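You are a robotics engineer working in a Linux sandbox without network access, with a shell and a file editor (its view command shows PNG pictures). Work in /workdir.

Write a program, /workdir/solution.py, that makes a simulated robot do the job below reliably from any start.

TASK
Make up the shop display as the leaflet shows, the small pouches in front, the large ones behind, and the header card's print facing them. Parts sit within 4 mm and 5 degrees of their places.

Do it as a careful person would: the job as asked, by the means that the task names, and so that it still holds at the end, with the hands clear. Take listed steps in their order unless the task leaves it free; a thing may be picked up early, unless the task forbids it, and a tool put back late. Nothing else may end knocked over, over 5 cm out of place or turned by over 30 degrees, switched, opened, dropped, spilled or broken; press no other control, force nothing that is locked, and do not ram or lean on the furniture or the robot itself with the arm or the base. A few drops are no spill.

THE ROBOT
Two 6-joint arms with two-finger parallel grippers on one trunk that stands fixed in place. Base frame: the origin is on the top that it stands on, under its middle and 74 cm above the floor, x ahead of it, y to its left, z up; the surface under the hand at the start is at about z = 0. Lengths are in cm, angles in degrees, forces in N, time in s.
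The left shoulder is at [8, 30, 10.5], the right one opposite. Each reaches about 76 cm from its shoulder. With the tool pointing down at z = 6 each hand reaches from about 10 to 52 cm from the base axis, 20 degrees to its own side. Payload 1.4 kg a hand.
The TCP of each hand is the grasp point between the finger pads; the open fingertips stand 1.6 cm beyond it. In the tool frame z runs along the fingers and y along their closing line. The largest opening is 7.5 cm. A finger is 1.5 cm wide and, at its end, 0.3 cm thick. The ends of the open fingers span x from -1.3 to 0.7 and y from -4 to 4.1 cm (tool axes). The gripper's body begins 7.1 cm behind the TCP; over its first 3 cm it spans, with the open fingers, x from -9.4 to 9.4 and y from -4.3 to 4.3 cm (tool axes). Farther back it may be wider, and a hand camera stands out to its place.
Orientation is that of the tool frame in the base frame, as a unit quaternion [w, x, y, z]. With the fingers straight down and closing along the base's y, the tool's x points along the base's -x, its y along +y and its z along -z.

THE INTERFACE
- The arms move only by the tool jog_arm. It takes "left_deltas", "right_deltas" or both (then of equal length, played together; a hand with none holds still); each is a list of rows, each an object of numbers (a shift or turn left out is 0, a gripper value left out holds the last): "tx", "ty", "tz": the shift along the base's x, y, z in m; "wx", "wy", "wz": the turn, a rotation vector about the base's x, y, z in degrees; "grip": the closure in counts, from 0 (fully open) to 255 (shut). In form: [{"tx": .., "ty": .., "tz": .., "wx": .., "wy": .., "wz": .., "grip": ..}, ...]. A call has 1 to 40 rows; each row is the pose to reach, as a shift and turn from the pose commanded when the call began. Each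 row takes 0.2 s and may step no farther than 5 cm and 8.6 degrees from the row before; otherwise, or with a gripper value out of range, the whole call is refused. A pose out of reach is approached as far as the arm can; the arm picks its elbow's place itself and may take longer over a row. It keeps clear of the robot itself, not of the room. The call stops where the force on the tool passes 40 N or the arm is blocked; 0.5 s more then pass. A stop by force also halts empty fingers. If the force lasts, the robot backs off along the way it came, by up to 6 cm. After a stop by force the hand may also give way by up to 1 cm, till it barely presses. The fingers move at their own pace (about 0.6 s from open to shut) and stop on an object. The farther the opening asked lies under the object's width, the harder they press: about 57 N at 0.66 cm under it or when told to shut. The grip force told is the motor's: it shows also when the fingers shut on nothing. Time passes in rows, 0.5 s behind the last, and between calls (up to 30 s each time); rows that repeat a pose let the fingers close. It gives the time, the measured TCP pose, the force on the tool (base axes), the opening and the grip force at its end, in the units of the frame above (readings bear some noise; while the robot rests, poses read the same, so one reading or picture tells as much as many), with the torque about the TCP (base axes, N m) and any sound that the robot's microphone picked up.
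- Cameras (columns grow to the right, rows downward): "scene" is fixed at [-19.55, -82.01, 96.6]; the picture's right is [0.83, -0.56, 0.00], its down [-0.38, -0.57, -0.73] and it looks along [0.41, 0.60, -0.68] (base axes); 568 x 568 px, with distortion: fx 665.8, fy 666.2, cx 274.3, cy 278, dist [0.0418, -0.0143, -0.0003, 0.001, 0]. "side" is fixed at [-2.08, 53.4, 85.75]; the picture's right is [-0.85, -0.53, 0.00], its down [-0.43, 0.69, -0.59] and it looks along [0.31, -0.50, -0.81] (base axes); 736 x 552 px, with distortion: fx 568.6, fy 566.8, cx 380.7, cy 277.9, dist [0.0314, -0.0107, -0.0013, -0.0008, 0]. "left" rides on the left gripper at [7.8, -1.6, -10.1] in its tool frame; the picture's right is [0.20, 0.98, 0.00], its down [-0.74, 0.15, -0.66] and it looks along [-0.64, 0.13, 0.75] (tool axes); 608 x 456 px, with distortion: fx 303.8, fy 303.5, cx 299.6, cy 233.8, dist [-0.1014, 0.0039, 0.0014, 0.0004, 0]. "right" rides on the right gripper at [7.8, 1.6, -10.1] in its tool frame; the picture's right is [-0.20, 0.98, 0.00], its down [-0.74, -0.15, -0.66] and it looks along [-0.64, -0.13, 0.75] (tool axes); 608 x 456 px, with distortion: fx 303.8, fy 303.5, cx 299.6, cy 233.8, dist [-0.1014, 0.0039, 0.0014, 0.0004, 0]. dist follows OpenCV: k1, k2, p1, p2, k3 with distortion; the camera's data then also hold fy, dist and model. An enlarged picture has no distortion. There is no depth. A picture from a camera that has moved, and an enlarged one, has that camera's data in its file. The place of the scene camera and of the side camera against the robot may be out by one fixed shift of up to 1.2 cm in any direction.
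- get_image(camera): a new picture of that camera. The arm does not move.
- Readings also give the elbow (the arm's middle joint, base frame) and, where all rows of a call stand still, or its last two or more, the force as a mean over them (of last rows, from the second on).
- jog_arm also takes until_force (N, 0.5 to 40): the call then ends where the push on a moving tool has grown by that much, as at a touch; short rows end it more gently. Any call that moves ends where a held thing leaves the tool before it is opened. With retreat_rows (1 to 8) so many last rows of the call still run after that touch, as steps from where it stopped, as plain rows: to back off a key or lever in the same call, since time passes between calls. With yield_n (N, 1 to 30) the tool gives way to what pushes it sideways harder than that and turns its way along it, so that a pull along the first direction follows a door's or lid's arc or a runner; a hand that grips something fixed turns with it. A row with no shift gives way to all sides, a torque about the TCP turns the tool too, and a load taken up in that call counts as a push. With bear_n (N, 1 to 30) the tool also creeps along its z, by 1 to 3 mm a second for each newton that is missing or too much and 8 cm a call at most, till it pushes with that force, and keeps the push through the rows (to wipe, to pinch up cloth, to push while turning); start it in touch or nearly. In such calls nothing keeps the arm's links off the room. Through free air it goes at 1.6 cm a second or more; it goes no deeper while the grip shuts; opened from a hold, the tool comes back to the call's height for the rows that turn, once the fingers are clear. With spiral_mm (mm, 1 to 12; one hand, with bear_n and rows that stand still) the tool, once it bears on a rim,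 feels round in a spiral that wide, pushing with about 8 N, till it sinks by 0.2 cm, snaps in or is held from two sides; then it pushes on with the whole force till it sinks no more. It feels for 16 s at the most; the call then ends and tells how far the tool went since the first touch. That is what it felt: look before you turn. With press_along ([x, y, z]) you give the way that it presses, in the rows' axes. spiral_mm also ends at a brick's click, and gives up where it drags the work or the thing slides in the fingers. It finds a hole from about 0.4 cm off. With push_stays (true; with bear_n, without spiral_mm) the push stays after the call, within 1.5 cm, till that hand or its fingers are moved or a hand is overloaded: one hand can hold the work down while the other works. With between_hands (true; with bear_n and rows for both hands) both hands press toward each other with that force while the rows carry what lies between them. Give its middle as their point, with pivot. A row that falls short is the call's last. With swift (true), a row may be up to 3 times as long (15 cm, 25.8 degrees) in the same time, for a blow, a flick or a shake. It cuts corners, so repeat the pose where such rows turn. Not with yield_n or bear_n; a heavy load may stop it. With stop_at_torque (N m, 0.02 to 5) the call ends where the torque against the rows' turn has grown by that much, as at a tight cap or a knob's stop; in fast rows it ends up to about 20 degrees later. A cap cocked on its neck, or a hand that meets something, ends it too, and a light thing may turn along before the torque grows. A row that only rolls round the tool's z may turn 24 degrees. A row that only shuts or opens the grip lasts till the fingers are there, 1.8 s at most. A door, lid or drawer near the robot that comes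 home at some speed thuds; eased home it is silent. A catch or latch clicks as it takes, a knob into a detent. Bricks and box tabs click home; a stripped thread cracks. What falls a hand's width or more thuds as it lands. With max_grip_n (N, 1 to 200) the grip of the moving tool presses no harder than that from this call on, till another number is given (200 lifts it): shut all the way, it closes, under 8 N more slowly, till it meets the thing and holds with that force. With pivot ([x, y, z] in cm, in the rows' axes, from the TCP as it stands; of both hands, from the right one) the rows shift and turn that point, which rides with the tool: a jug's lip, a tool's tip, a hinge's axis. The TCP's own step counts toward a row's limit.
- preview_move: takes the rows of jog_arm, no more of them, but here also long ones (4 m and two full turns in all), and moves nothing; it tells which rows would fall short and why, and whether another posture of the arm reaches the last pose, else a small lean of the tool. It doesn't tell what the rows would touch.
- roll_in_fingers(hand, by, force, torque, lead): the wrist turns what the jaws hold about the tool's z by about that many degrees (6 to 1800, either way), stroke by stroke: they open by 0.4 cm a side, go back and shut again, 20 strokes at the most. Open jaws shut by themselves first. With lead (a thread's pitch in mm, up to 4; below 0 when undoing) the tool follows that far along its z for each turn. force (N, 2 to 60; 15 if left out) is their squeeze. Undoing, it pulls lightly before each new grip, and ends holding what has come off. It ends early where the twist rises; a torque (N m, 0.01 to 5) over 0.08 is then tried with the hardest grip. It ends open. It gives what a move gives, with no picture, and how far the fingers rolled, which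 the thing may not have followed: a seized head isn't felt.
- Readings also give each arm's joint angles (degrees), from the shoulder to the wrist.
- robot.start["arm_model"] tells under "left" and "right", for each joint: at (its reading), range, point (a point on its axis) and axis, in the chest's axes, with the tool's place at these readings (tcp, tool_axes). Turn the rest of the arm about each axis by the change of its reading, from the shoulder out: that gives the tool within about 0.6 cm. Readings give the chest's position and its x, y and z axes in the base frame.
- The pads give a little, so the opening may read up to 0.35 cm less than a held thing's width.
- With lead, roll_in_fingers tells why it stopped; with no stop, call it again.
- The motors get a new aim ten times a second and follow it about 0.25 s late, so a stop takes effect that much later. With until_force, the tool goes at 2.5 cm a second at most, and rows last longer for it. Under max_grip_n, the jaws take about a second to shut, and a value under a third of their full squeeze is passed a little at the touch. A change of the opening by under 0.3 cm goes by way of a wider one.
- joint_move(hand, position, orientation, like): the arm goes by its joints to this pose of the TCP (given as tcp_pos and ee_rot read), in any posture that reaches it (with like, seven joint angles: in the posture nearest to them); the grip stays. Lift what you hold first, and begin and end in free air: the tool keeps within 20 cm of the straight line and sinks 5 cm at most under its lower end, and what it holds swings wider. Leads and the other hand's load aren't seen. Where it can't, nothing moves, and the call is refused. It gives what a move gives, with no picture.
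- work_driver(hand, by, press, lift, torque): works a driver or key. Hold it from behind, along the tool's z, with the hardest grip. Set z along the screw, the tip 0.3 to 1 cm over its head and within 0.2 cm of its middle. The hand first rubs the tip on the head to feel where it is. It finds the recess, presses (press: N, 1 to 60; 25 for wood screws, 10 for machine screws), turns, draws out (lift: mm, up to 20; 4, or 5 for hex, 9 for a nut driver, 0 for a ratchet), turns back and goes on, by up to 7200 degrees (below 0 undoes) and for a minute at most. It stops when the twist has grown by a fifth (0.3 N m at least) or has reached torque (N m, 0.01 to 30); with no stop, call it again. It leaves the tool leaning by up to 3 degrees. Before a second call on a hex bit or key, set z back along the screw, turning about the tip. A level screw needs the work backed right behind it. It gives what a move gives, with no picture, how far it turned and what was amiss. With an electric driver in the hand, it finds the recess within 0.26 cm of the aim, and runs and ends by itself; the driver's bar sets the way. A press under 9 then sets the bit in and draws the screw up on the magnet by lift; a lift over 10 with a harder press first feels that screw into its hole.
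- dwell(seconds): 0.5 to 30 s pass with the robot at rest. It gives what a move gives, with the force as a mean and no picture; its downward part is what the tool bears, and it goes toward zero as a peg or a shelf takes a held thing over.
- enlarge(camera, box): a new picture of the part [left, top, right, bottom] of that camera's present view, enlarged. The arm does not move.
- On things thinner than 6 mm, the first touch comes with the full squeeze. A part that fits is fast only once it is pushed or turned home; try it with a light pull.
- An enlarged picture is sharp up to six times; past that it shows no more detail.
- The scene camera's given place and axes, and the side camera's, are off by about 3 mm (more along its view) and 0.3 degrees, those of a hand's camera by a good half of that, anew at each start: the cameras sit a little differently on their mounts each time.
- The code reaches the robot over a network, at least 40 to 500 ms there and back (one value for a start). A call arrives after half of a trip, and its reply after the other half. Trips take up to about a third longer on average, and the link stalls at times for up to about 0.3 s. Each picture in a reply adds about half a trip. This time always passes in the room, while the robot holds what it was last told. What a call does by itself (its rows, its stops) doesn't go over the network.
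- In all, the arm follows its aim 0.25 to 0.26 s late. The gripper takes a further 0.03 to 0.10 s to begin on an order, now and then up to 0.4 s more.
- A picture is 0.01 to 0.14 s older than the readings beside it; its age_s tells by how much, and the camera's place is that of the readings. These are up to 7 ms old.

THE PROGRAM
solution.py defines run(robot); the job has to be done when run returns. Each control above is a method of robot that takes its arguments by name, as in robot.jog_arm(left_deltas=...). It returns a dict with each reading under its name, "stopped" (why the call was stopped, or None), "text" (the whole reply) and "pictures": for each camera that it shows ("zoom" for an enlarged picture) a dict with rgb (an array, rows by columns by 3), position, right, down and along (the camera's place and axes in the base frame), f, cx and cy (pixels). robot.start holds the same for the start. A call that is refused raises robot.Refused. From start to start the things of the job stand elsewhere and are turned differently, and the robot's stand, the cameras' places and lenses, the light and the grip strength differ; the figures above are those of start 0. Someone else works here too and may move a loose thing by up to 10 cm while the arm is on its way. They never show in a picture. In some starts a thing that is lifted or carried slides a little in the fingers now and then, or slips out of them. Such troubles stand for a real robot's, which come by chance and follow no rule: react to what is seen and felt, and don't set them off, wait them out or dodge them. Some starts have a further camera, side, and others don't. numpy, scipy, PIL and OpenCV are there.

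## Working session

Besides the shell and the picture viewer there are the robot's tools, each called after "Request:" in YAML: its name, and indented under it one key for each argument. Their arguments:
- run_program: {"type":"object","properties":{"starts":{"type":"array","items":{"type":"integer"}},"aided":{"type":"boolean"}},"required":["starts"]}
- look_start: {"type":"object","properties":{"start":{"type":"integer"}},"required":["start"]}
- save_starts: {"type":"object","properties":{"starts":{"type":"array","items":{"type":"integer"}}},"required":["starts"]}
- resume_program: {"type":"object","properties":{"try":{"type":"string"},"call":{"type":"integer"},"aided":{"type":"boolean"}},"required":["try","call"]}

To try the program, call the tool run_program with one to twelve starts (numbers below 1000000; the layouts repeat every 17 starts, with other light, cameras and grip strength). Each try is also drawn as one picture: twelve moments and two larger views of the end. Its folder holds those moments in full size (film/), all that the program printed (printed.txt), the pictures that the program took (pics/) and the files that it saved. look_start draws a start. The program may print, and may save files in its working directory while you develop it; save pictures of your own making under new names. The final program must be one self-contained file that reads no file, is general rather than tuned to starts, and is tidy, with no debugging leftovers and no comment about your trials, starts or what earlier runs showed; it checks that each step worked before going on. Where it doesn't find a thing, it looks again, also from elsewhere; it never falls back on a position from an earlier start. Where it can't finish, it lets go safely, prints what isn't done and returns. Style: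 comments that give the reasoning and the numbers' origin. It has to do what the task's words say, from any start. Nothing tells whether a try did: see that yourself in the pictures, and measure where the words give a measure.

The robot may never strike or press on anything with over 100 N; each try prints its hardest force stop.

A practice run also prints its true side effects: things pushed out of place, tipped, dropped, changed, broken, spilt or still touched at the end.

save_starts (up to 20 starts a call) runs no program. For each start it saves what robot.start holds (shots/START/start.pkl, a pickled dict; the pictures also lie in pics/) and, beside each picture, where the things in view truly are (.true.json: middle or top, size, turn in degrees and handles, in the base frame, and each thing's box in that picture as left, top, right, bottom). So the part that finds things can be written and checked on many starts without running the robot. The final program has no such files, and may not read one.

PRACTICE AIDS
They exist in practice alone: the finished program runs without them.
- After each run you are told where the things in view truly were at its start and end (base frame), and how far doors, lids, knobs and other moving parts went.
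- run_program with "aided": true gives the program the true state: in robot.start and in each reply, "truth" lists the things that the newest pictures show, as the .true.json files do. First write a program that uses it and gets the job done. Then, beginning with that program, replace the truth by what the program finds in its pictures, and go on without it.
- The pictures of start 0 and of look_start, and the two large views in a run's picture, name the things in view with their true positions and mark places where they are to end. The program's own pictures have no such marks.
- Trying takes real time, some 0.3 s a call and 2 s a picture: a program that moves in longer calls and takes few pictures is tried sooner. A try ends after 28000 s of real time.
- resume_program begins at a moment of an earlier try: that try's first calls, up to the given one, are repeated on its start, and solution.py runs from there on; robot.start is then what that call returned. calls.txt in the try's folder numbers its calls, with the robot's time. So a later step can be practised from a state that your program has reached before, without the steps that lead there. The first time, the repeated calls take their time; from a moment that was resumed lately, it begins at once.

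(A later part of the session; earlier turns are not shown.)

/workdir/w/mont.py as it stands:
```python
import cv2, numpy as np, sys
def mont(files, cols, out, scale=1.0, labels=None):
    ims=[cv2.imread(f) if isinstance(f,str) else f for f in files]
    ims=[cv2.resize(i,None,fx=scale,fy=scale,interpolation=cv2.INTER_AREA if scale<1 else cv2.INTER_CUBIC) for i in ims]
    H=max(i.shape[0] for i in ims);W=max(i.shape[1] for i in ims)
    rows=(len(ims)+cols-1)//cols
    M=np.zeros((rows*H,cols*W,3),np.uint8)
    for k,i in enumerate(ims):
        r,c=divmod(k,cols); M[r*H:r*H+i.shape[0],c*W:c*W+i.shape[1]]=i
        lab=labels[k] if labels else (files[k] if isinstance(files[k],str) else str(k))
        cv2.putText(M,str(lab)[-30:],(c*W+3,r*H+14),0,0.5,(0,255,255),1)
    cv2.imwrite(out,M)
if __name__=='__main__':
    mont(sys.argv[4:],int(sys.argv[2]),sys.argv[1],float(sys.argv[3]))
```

View /workdir/w/a.png

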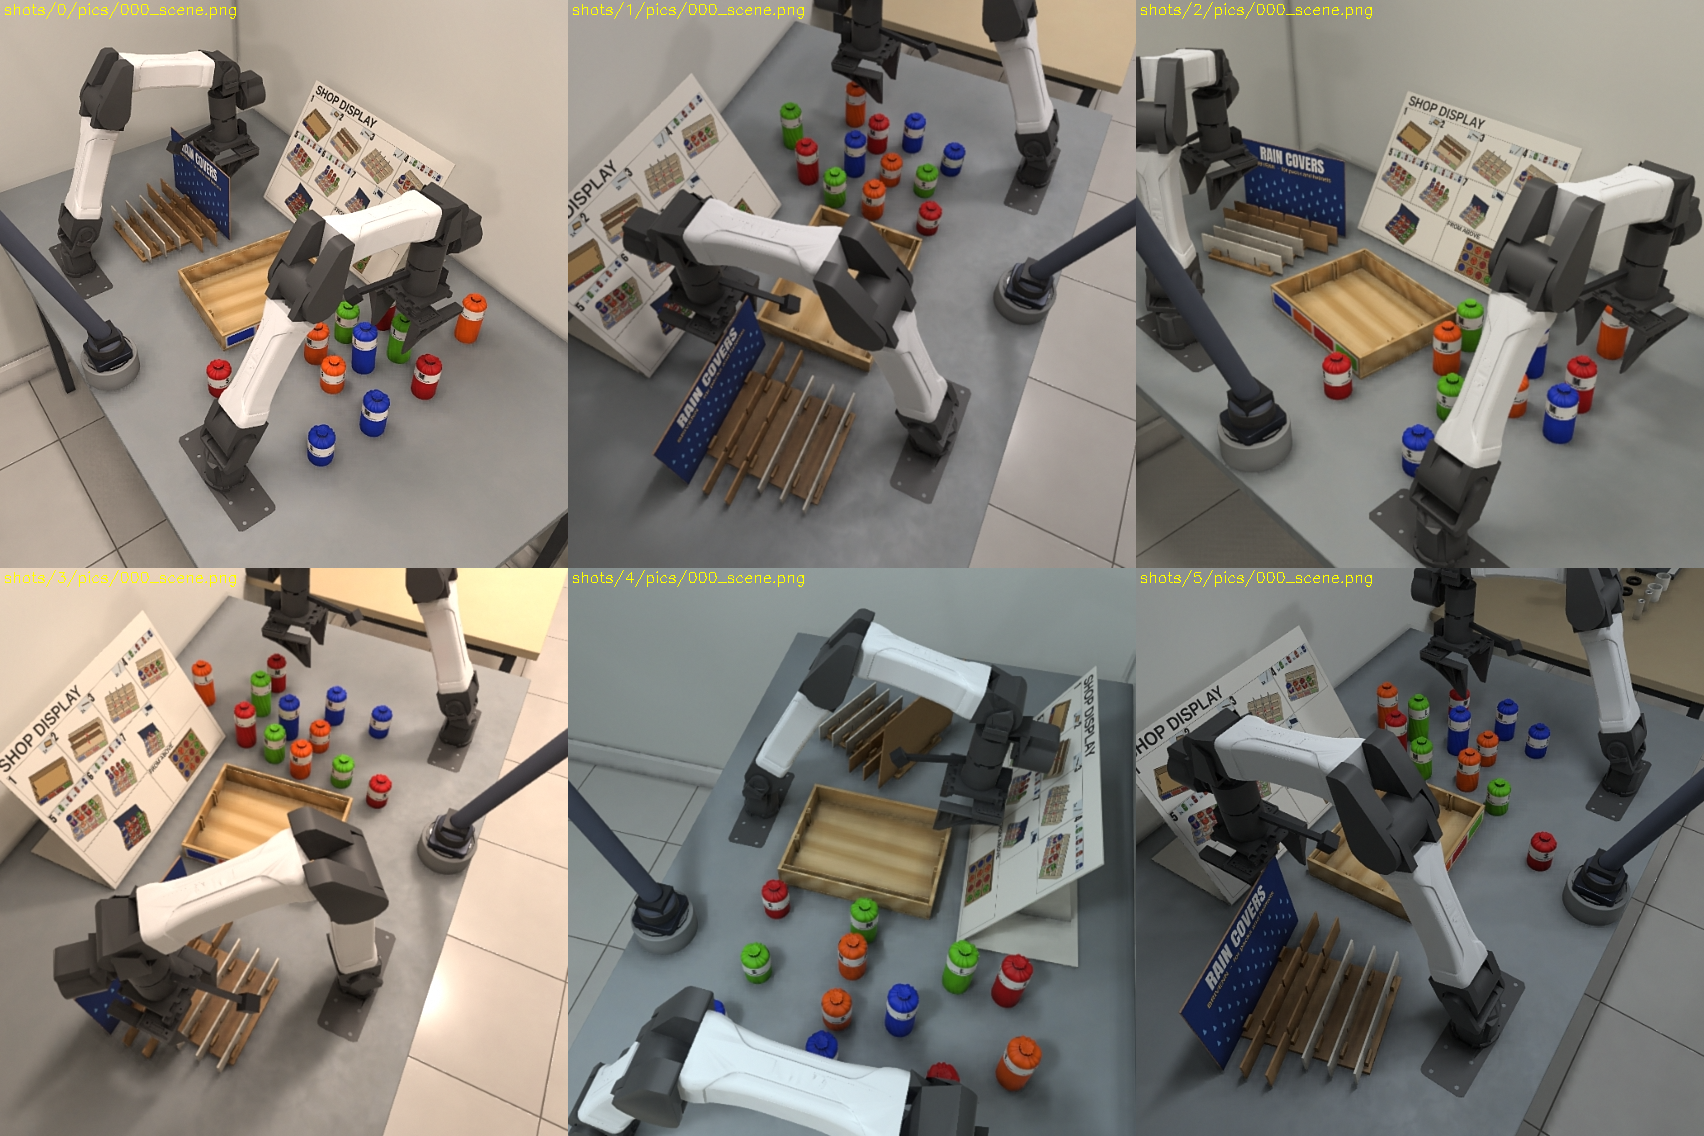

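View /workdir/w/b.png

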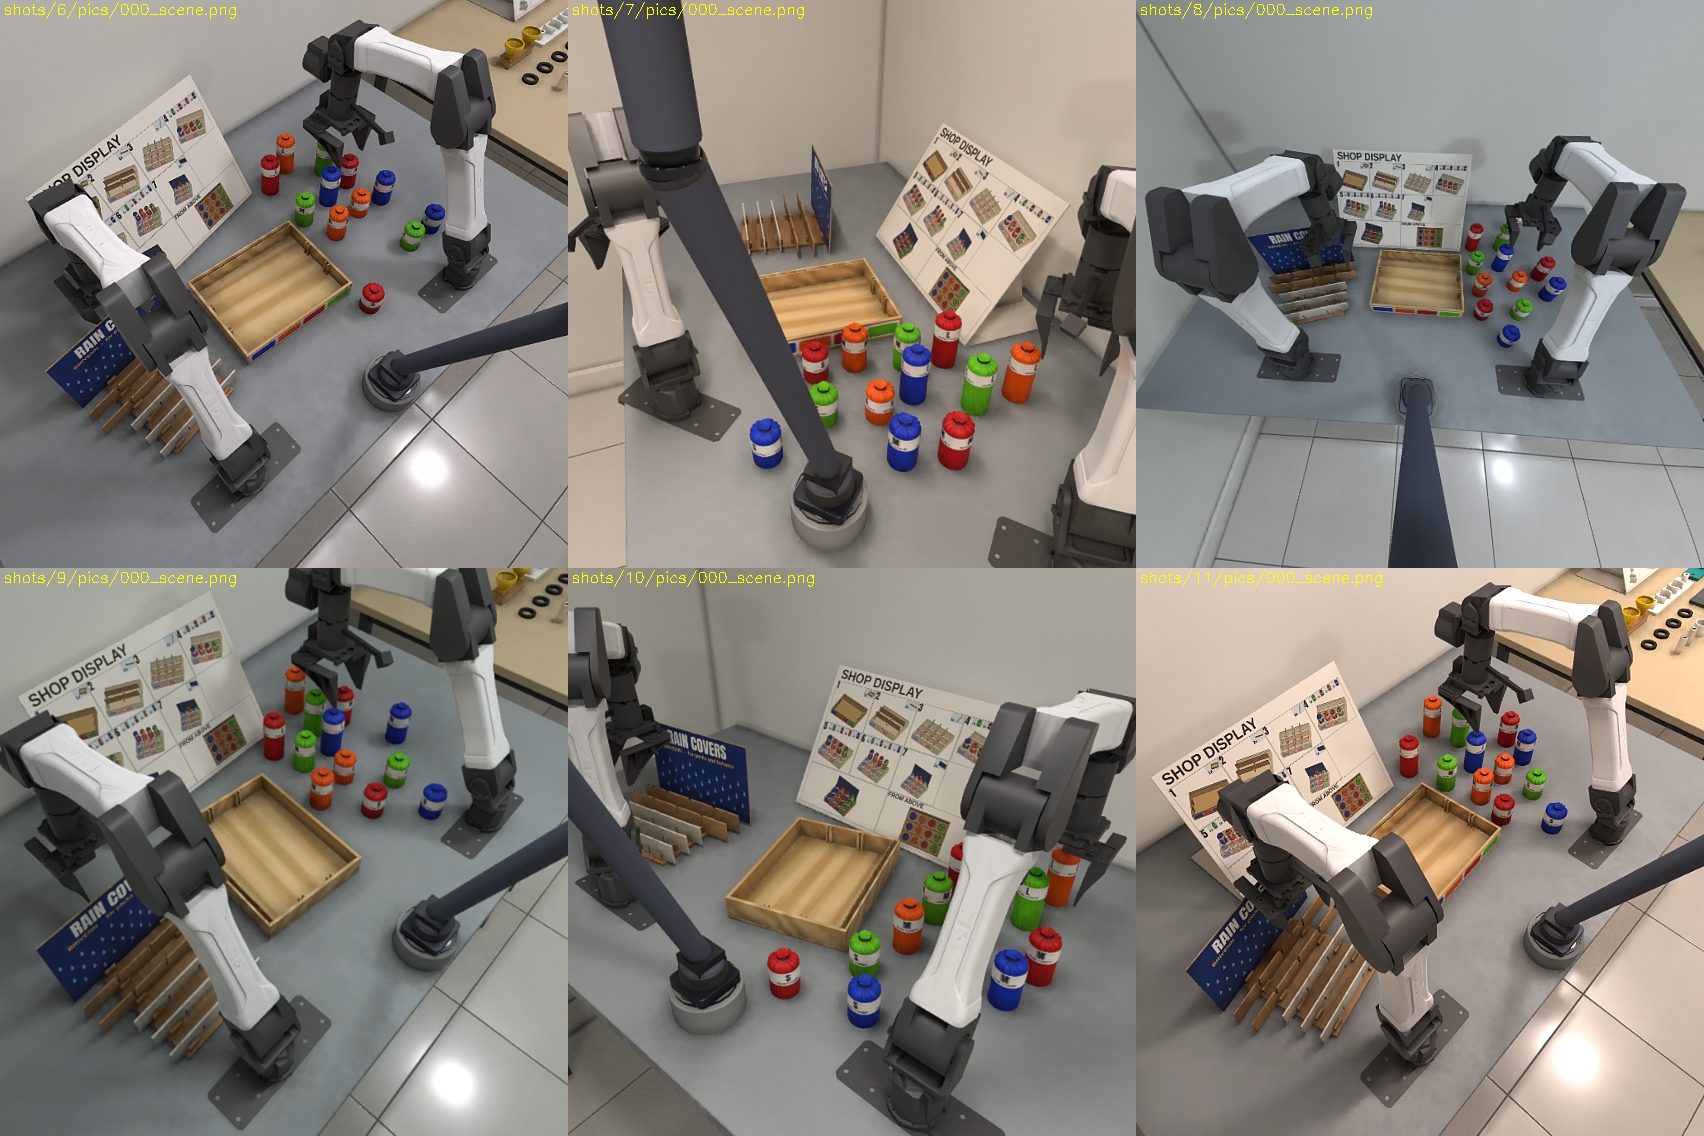

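View /workdir/w/c.png

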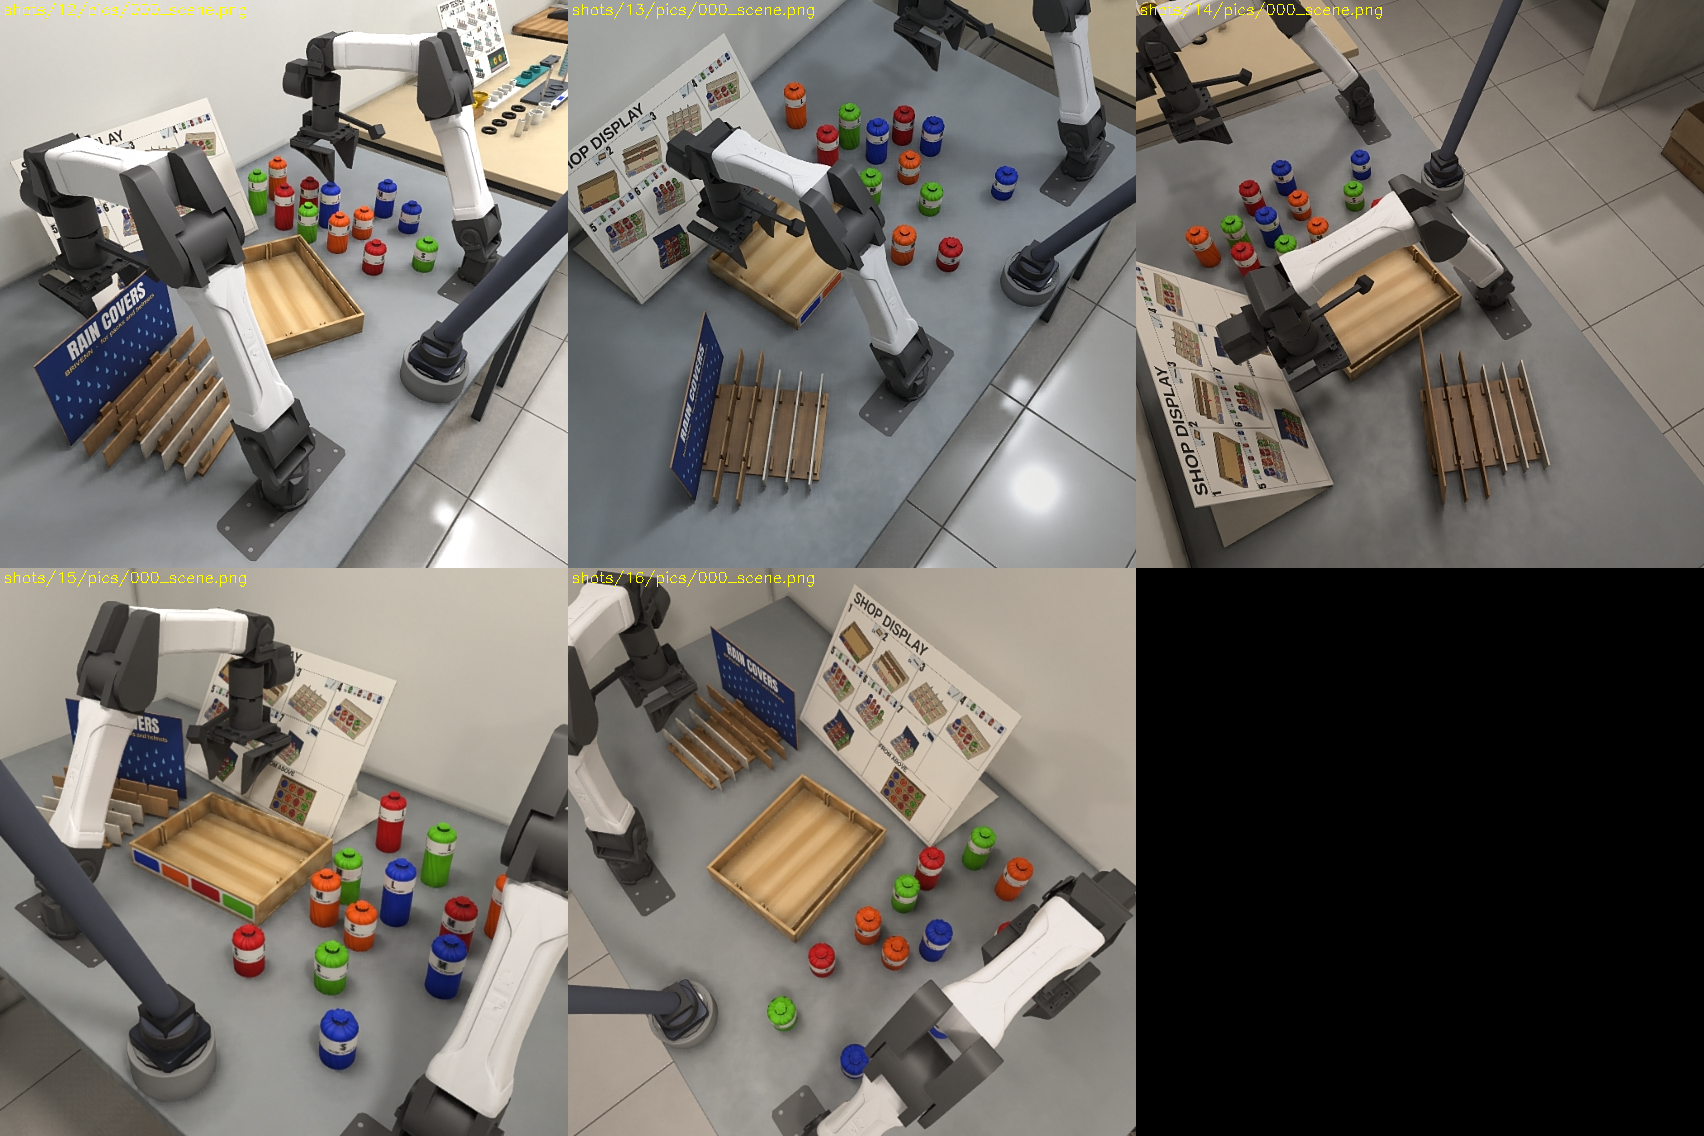

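```bash
cd /workdir; cat > solution.py <<'E'
import numpy as np, cv2
def sv(n,p):
    cv2.imwrite(n+'.png',p['rgb'][...,::-1])
def run(robot):
    r=robot.jog_arm(left_deltas=[{'tz':0.03*i} for i in range(1,7)],right_deltas=[{'tz':0.03*i} for i in range(1,7)])
    print(r['text']); print(r.keys(), r['pictures'].keys())
    r=robot.get_image(camera='scene'); print(r['text'], r['pictures'].keys())
    for k,b in enumerate([[230,0,470,290],[260,20,360,120],[300,50,400,150],[340,80,440,180],[360,120,460,220],[235,60,335,160],[260,90,360,190],[300,130,400,230],[290,180,390,280],[240,110,340,210],[130,190,330,390],[80,50,260,230]]):
        r=robot.enlarge(camera='scene',box=b); p=r['pictures']['zoom']
        print(r['text'],{a:(b if a!='rgb' else b.shape) for a,b in p.items()})
E
```

```text
(no output)
```

Request:
run_program:
  starts: [16]
  aided: true

```text
start 16: the program ran to its end; ended at 5 s after 14 calls; force stops 0; side effects: none; picture: runs/002_start16/film.png
truly, at the start (base frame, cm): display tray middle [31.8, 12.4, 2.2], turned -166.0 degrees; short divider middle [27.3, 44.0, 2.7], turned -83.0 degrees; short divider middle [30.9, 44.4, 2.7], turned -83.0 degrees; short divider middle [34.4, 44.8, 2.7], turned -83.0 degrees; long divider middle [38.0, 45.2, 2.7], turned -83.0 degrees; long divider middle [41.6, 45.6, 2.7], turned -83.0 degrees; header card middle [45.5, 46.0, 9.1], turned -83.0 degrees; small blue pouch middle [17.0, -22.6, 3.6], turned -104.0 degrees; small orange pouch middle [33.1, -13.5, 3.6], turned -90.0 degrees; small red pouch middle [22.6, -6.9, 3.6], turned -133.0 degrees; small green pouch middle [12.4, -10.0, 3.6], turned -56.0 degrees; medium blue pouch middle [31.9, -26.7, 4.5], turned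 148.0 degrees; medium orange pouch middle [32.3, -7.1, 4.5], turned -79.0 degrees; medium red pouch middle [48.9, -23.6, 4.5], turned -75.0 degrees; medium green pouch middle [41.3, -6.6, 4.5], turned -89.0 degrees; large blue pouch middle [39.3, -16.4, 5.4], turned -90.0 degrees
truly, at the end (base frame, cm): display tray middle [31.8, 12.4, 2.2], turned -166.0 degrees; short divider middle [27.3, 44.0, 2.7], turned -83.0 degrees; short divider middle [30.9, 44.4, 2.7], turned -83.0 degrees; short divider middle [34.4, 44.8, 2.7], turned -83.0 degrees; long divider middle [38.0, 45.2, 2.7], turned -83.0 degrees; long divider middle [41.6, 45.6, 2.7], turned -83.0 degrees; header card middle [45.5, 46.0, 9.1], turned -83.0 degrees; small blue pouch middle [17.0, -22.6, 3.6], turned -104.0 degrees; small orange pouch middle [33.1, -13.5, 3.6], turned -90.0 degrees; small red pouch middle [22.6, -6.9, 3.6], turned -133.0 degrees; small green pouch middle [12.4, -10.0, 3.6], turned -56.0 degrees; medium blue pouch middle [31.9, -26.7, 4.5], turned 148.0 degrees; medium orange pouch middle [32.3, -7.1, 4.5], turned -79.0 degrees; medium red pouch middle [48.9, -23.6, 4.5], turned -75.0 degrees; medium green pouch middle [41.3, -6.6, 4.5], turned -89.0 degrees; large blue pouch middle [39.3, -16.4, 5.4], turned -90.0 degrees
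: 3140.8, 'cx': -372.2, 'cy': 1123.0, 'age_s': 0.05, 'rgb': (568, 568, 3)}
5.71 times; it has an f, cx and cy of its own {'position': array([  7.14, -31.33,  92.48]), 'right': array([ 0.7881, -0.6155,  0.    ]), 'down': array([-0.5353, -0.6855, -0.4935]), 'along': array([ 0.3037,  0.3889, -0.8698]), 'f': 3140.8, 'cx': -485.9, 'cy': 896.7, 'age_s': 0.042, 'rgb': (568, 568, 3)}
5.69 times; it has an f, cx and cy of its own {'position': array([  7.14, -31.33,  92.48]), 'right': array([ 0.7881, -0.6155,  0.    ]), 'down': array([-0.5353, -0.6855, -0.4935]), 'along': array([ 0.3037,  0.3889, -0.8698]), 'f': 3132.9, 'cx': 223.4, 'cy': 1235.0, 'age_s': 0.045, 'rgb': (568, 568, 3)}
5.69 times; it has an f, cx and cy of its own {'position': array([  7.14, -31.33,  92.48]), 'right': array([ 0.7881, -0.6155,  0.    ]), 'down': array([-0.5353, -0.6855, -0.4935]), 'along': array([ 0.3037,  0.3889, -0.8698]), 'f': 3132.9, 'cx': 81.4, 'cy': 1065.9, 'age_s': 0.047, 'rgb': (568, 568, 3)}
5.70 times; it has an f, cx and cy of its own {'position': array([  7.14, -31.33,  92.48]), 'right': array([ 0.7881, -0.6155,  0.    ]), 'down': array([-0.5353, -0.6855, -0.4935]), 'along': array([ 0.3037,  0.3889, -0.8698]), 'f': 3135.6, 'cx': -146.0, 'cy': 840.2, 'age_s': 0.05, 'rgb': (568, 568, 3)}
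5.69 times; it has an f, cx and cy of its own {'position': array([  7.14, -31.33,  92.48]), 'right': array([ 0.7881, -0.6155,  0.    ]), 'down': array([-0.5353, -0.6855, -0.4935]), 'along': array([ 0.3037,  0.3889, -0.8698]), 'f': 3132.9, 'cx': -89.1, 'cy': 556.7, 'age_s': 0.052, 'rgb': (568, 568, 3)}
5.69 times; it has an f, cx and cy of its own {'position': array([  7.14, -31.33,  92.48]), 'right': array([ 0.7881, -0.6155,  0.    ]), 'down': array([-0.5353, -0.6855, -0.4935]), 'along': array([ 0.3037,  0.3889, -0.8698]), 'f': 3130.4, 'cx': 194.7, 'cy': 952.6, 'age_s': 0.055, 'rgb': (568, 568, 3)}
2.85 times; it has an f, cx and cy of its own {'position': array([  7.14, -31.33,  92.48]), 'right': array([ 0.7881, -0.6155,  0.    ]), 'down': array([-0.5353, -0.6855, -0.4935]), 'along': array([ 0.3037,  0.3889, -0.8698]), 'f': 1565.8, 'cx': 409.5, 'cy': 249.8, 'age_s': 0.047, 'rgb': (568, 568, 3)}
3.17 times; it has an f, cx and cy of its own {'position': array([  7.14, -31.33,  92.48]), 'right': array([ 0.7881, -0.6155,  0.    ]), 'down': array([-0.5353, -0.6855, -0.4935]), 'along': array([ 0.3037,  0.3889, -0.8698]), 'f': 1745.0, 'cx': 613.3, 'cy': 718.4, 'age_s': 0.04, 'rgb': (568, 568, 3)}
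```

Request:
look_start:
  start: 15

```text
t: 0.0
left_tcp_pos: [39.85, 29.67, 10.87]
left_ee_rot: [-0.01, 0.0, 1.0, -0.002]
left_wrist_force: [0.4, -0.3, -0.9]
left_moment: [0.02, -0.01, -0.02]
left_opening: 7.5
left_gripper_force: 0.1
left_joint angles: [0.4, 25.9, 0.0, 76.6, 78.6, 89.8, 0.4]
left_elbow: [19.49, 29.73, 34.38]
right_tcp_pos: [39.77, -29.67, 11.76]
right_ee_rot: [-0.017, 0.0, 1.0, 0.003]
right_wrist_force: [-0.1, 0.1, 0.8]
right_moment: [0.01, 0.02, -0.01]
right_opening: 7.51
right_gripper_force: 0.0
right_joint angles: [0.3, 26.5, 0.0, 73.8, 81.5, 89.6, 0.4]
right_elbow: [19.64, -30.02, 34.05]
chest position: [-0.02, -0.0, 10.5]
chest axes: [[1.0, 0.0, 0.0], [0.0, 1.0, 0.0], [0.0, 0.0, 1.0]]
pictures: runs/003_start15/pics/000_scene.png, runs/003_start15/pics/000_right.png, runs/003_start15/pics/000_left.png, runs/003_start15/pics/000_side.png
```

```bash
cd /workdir; ls -R runs/002_start16; cat runs/002_start16/calls.txt; head -c 3000 runs/002_start16/printed.txt
```

```text
runs/002_start16:
calls.txt
film
film.png
pics
printed.txt
solution.py

runs/002_start16/film:
00_0s.png
01_0s.png
02_0s.png
03_1s.png
04_1s.png
05_1s.png
06_1s.png
07_1s.png
08_1s.png
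09_5s.png
10_5s.png
11_5s.png

runs/002_start16/pics:
000_left.json
000_left.png
000_right.json
000_right.png
000_scene.json
000_scene.png
000_side.json
000_side.png
002_scene.json
002_scene.png
003_zoom.json
003_zoom.png
004_zoom.json
004_zoom.png
005_zoom.json
005_zoom.png
006_zoom.json
006_zoom.png
007_zoom.json
007_zoom.png
008_zoom.json
008_zoom.png
009_zoom.json
009_zoom.png
010_zoom.json
010_zoom.png
011_zoom.json
011_zoom.png
012_zoom.json
012_zoom.png
013_zoom.json
013_zoom.png
014_zoom.json
014_zoom.png
1 1.0 s jog_arm
2 1.1 s get_image
3 1.4 s enlarge
4 1.7 s enlarge
5 1.9 s enlarge
6 2.2 s enlarge
7 2.5 s enlarge
8 2.7 s enlarge
9 3.0 s enlarge
10 3.3 s enlarge
11 3.5 s enlarge
12 3.8 s enlarge
13 4.1 s enlarge
14 4.3 s enlarge
t: 1.0
left_tcp_pos: [23.83, 49.58, 15.85]
left_ee_rot: [0.002, -0.001, 1.0, 0.004]
left_wrist_force: [-1.7, -1.4, -2.2]
left_moment: [0.02, 0.01, 0.0]
left_opening: 7.5
left_gripper_force: 0.1
left_joint angles: [-41.2, 5.3, 0.0, 91.4, 82.9, 90.2, -41.2]
left_elbow: [9.64, 32.86, 36.8]
right_tcp_pos: [39.81, -29.76, 14.59]
right_ee_rot: [-0.011, 0.001, 1.0, 0.002]
right_wrist_force: [4.2, 0.3, 3.0]
right_moment: [0.01, 0.07, -0.07]
right_opening: 7.51
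right_gripper_force: 0.0
right_joint angles: [0.3, 26.8, 0.0, 66.8, 87.7, 89.8, 0.4]
right_elbow: [19.68, -29.74, 33.94]
right hand out of reach, approached as far as the arm can: row 1 (row 1: joint 4 at its end (1 is at the shoulder); short by 1.0 cm and 0.0 degrees)
left joints allow a turn about the tool's z of: [70.0, -170.0]
right joints allow a turn about the tool's z of: [120.0, -120.0]
chest position: [0.0, 0.0, 10.49]
chest axes: [[1.0, 0.0, 0.0], [0.0, 1.0, 0.0], [0.0, 0.0, 1.0]]
dict_keys(['stopped', 'text', 't', 'left_tcp_pos', 'left_ee_rot', 'left_wrist_force', 'left_moment', 'left_opening', 'left_gripper_force', 'left_joint angles', 'left_elbow', 'right_tcp_pos', 'right_ee_rot', 'right_wrist_force', 'right_moment', 'right_opening', 'right_gripper_force', 'right_joint angles', 'right_elbow', 'right hand out of reach, approached as far as the arm can', "left joints allow a turn about the tool's z of", "right joints allow a turn about the tool's z of", 'chest position', 'chest axes', 'truth', 'pictures']) dict_keys([])
taken dict_keys(['scene'])
1.98 times; it has an f, cx and cy of its own {'position': array([  7.14, -31.33,  92.48]), 'right': array([ 0.7881, -0.6155,  0.    ]), 'down': array([-0.5353, -0.6855, -0.4935]), 'along': array([ 0.3037,  0.3889, -0.8698]), 'f': 1088.6, 'cx': 135.3, 'cy': 544.1, 'age_s': 0.062, 'rgb': (568, 568, 3)}
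5.71 times; it has an f, cx and cy of its own {'position': array([  7.14, -31.33,  92.48]), 'right': array([ 0.7881, -0.6155,  0.    ]), 'down': array([-0.5353, -0.6855, -0.4935]), 'along': array([ 0.3037,  0.3889, -0.8698]), 'f': 3140.8, 'cx': 81.7, 'cy': 1461.7, 'age_s': 0.055, 'rgb': (568, 568, 3)}
5.70 times; it has an f, cx and cy of its own {'position': array([  7.14, -31.33,  92.48]), 'right': array([ 0.7881, -0.6155,  0.    ]), 'down': array([-0.5353, -0.6855, -0.4935]), 'along': array([ 0.3037,  0.3889, -0.8698]), 'f': 3138.1, 'cx': -145.1, 'cy': 1291.8, 'age_s': 0.047, 'rgb': (568, 568, 3)}
5.71 times; it has an f, cx and cy of its own {'position': array([  7.14, -31.33,  92.48]), 'right': array([ 0.7881, -0.6155,  0.    ]), 'down': array([-0.5353, -0.6855, -0.4935]), 'along': array([ 0.3037,  0.3889, -0.8698]), 'f': 3140.8, 'cx': -372.2, 'cy': 1123.0, 'age_s': 0.05, 'rgb': (568, 568, 3)}
5.71 times; it has an f, cx and cy of its own {'position': array([  7.14, -31.33,  92.48]), 'right': array([ 0.7881, -0.6155,  0.    ]), 'down': array([-0.5353, -0.6855, -0.4935]), 'along': array([ 0.3037,  0.3889, -0.8698]), 'f': 3140.8, 'cx': -485.9, '
```

View /workdir/runs/003_start15/pics/000_scene.png

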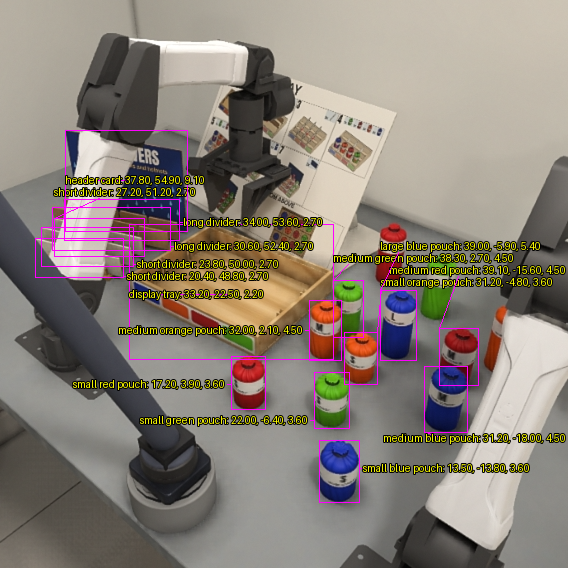

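```bash
cd /workdir; P=runs/002_start16/pics; python w/mont.py w/a.png 3 1 $P/00{3,4,5,6,7,8}_zoom.png; python w/mont.py w/b.png 3 1 $P/009_zoom.png $P/01{0,1,2,3,4}_zoom.png
```

```text
(no output)
```

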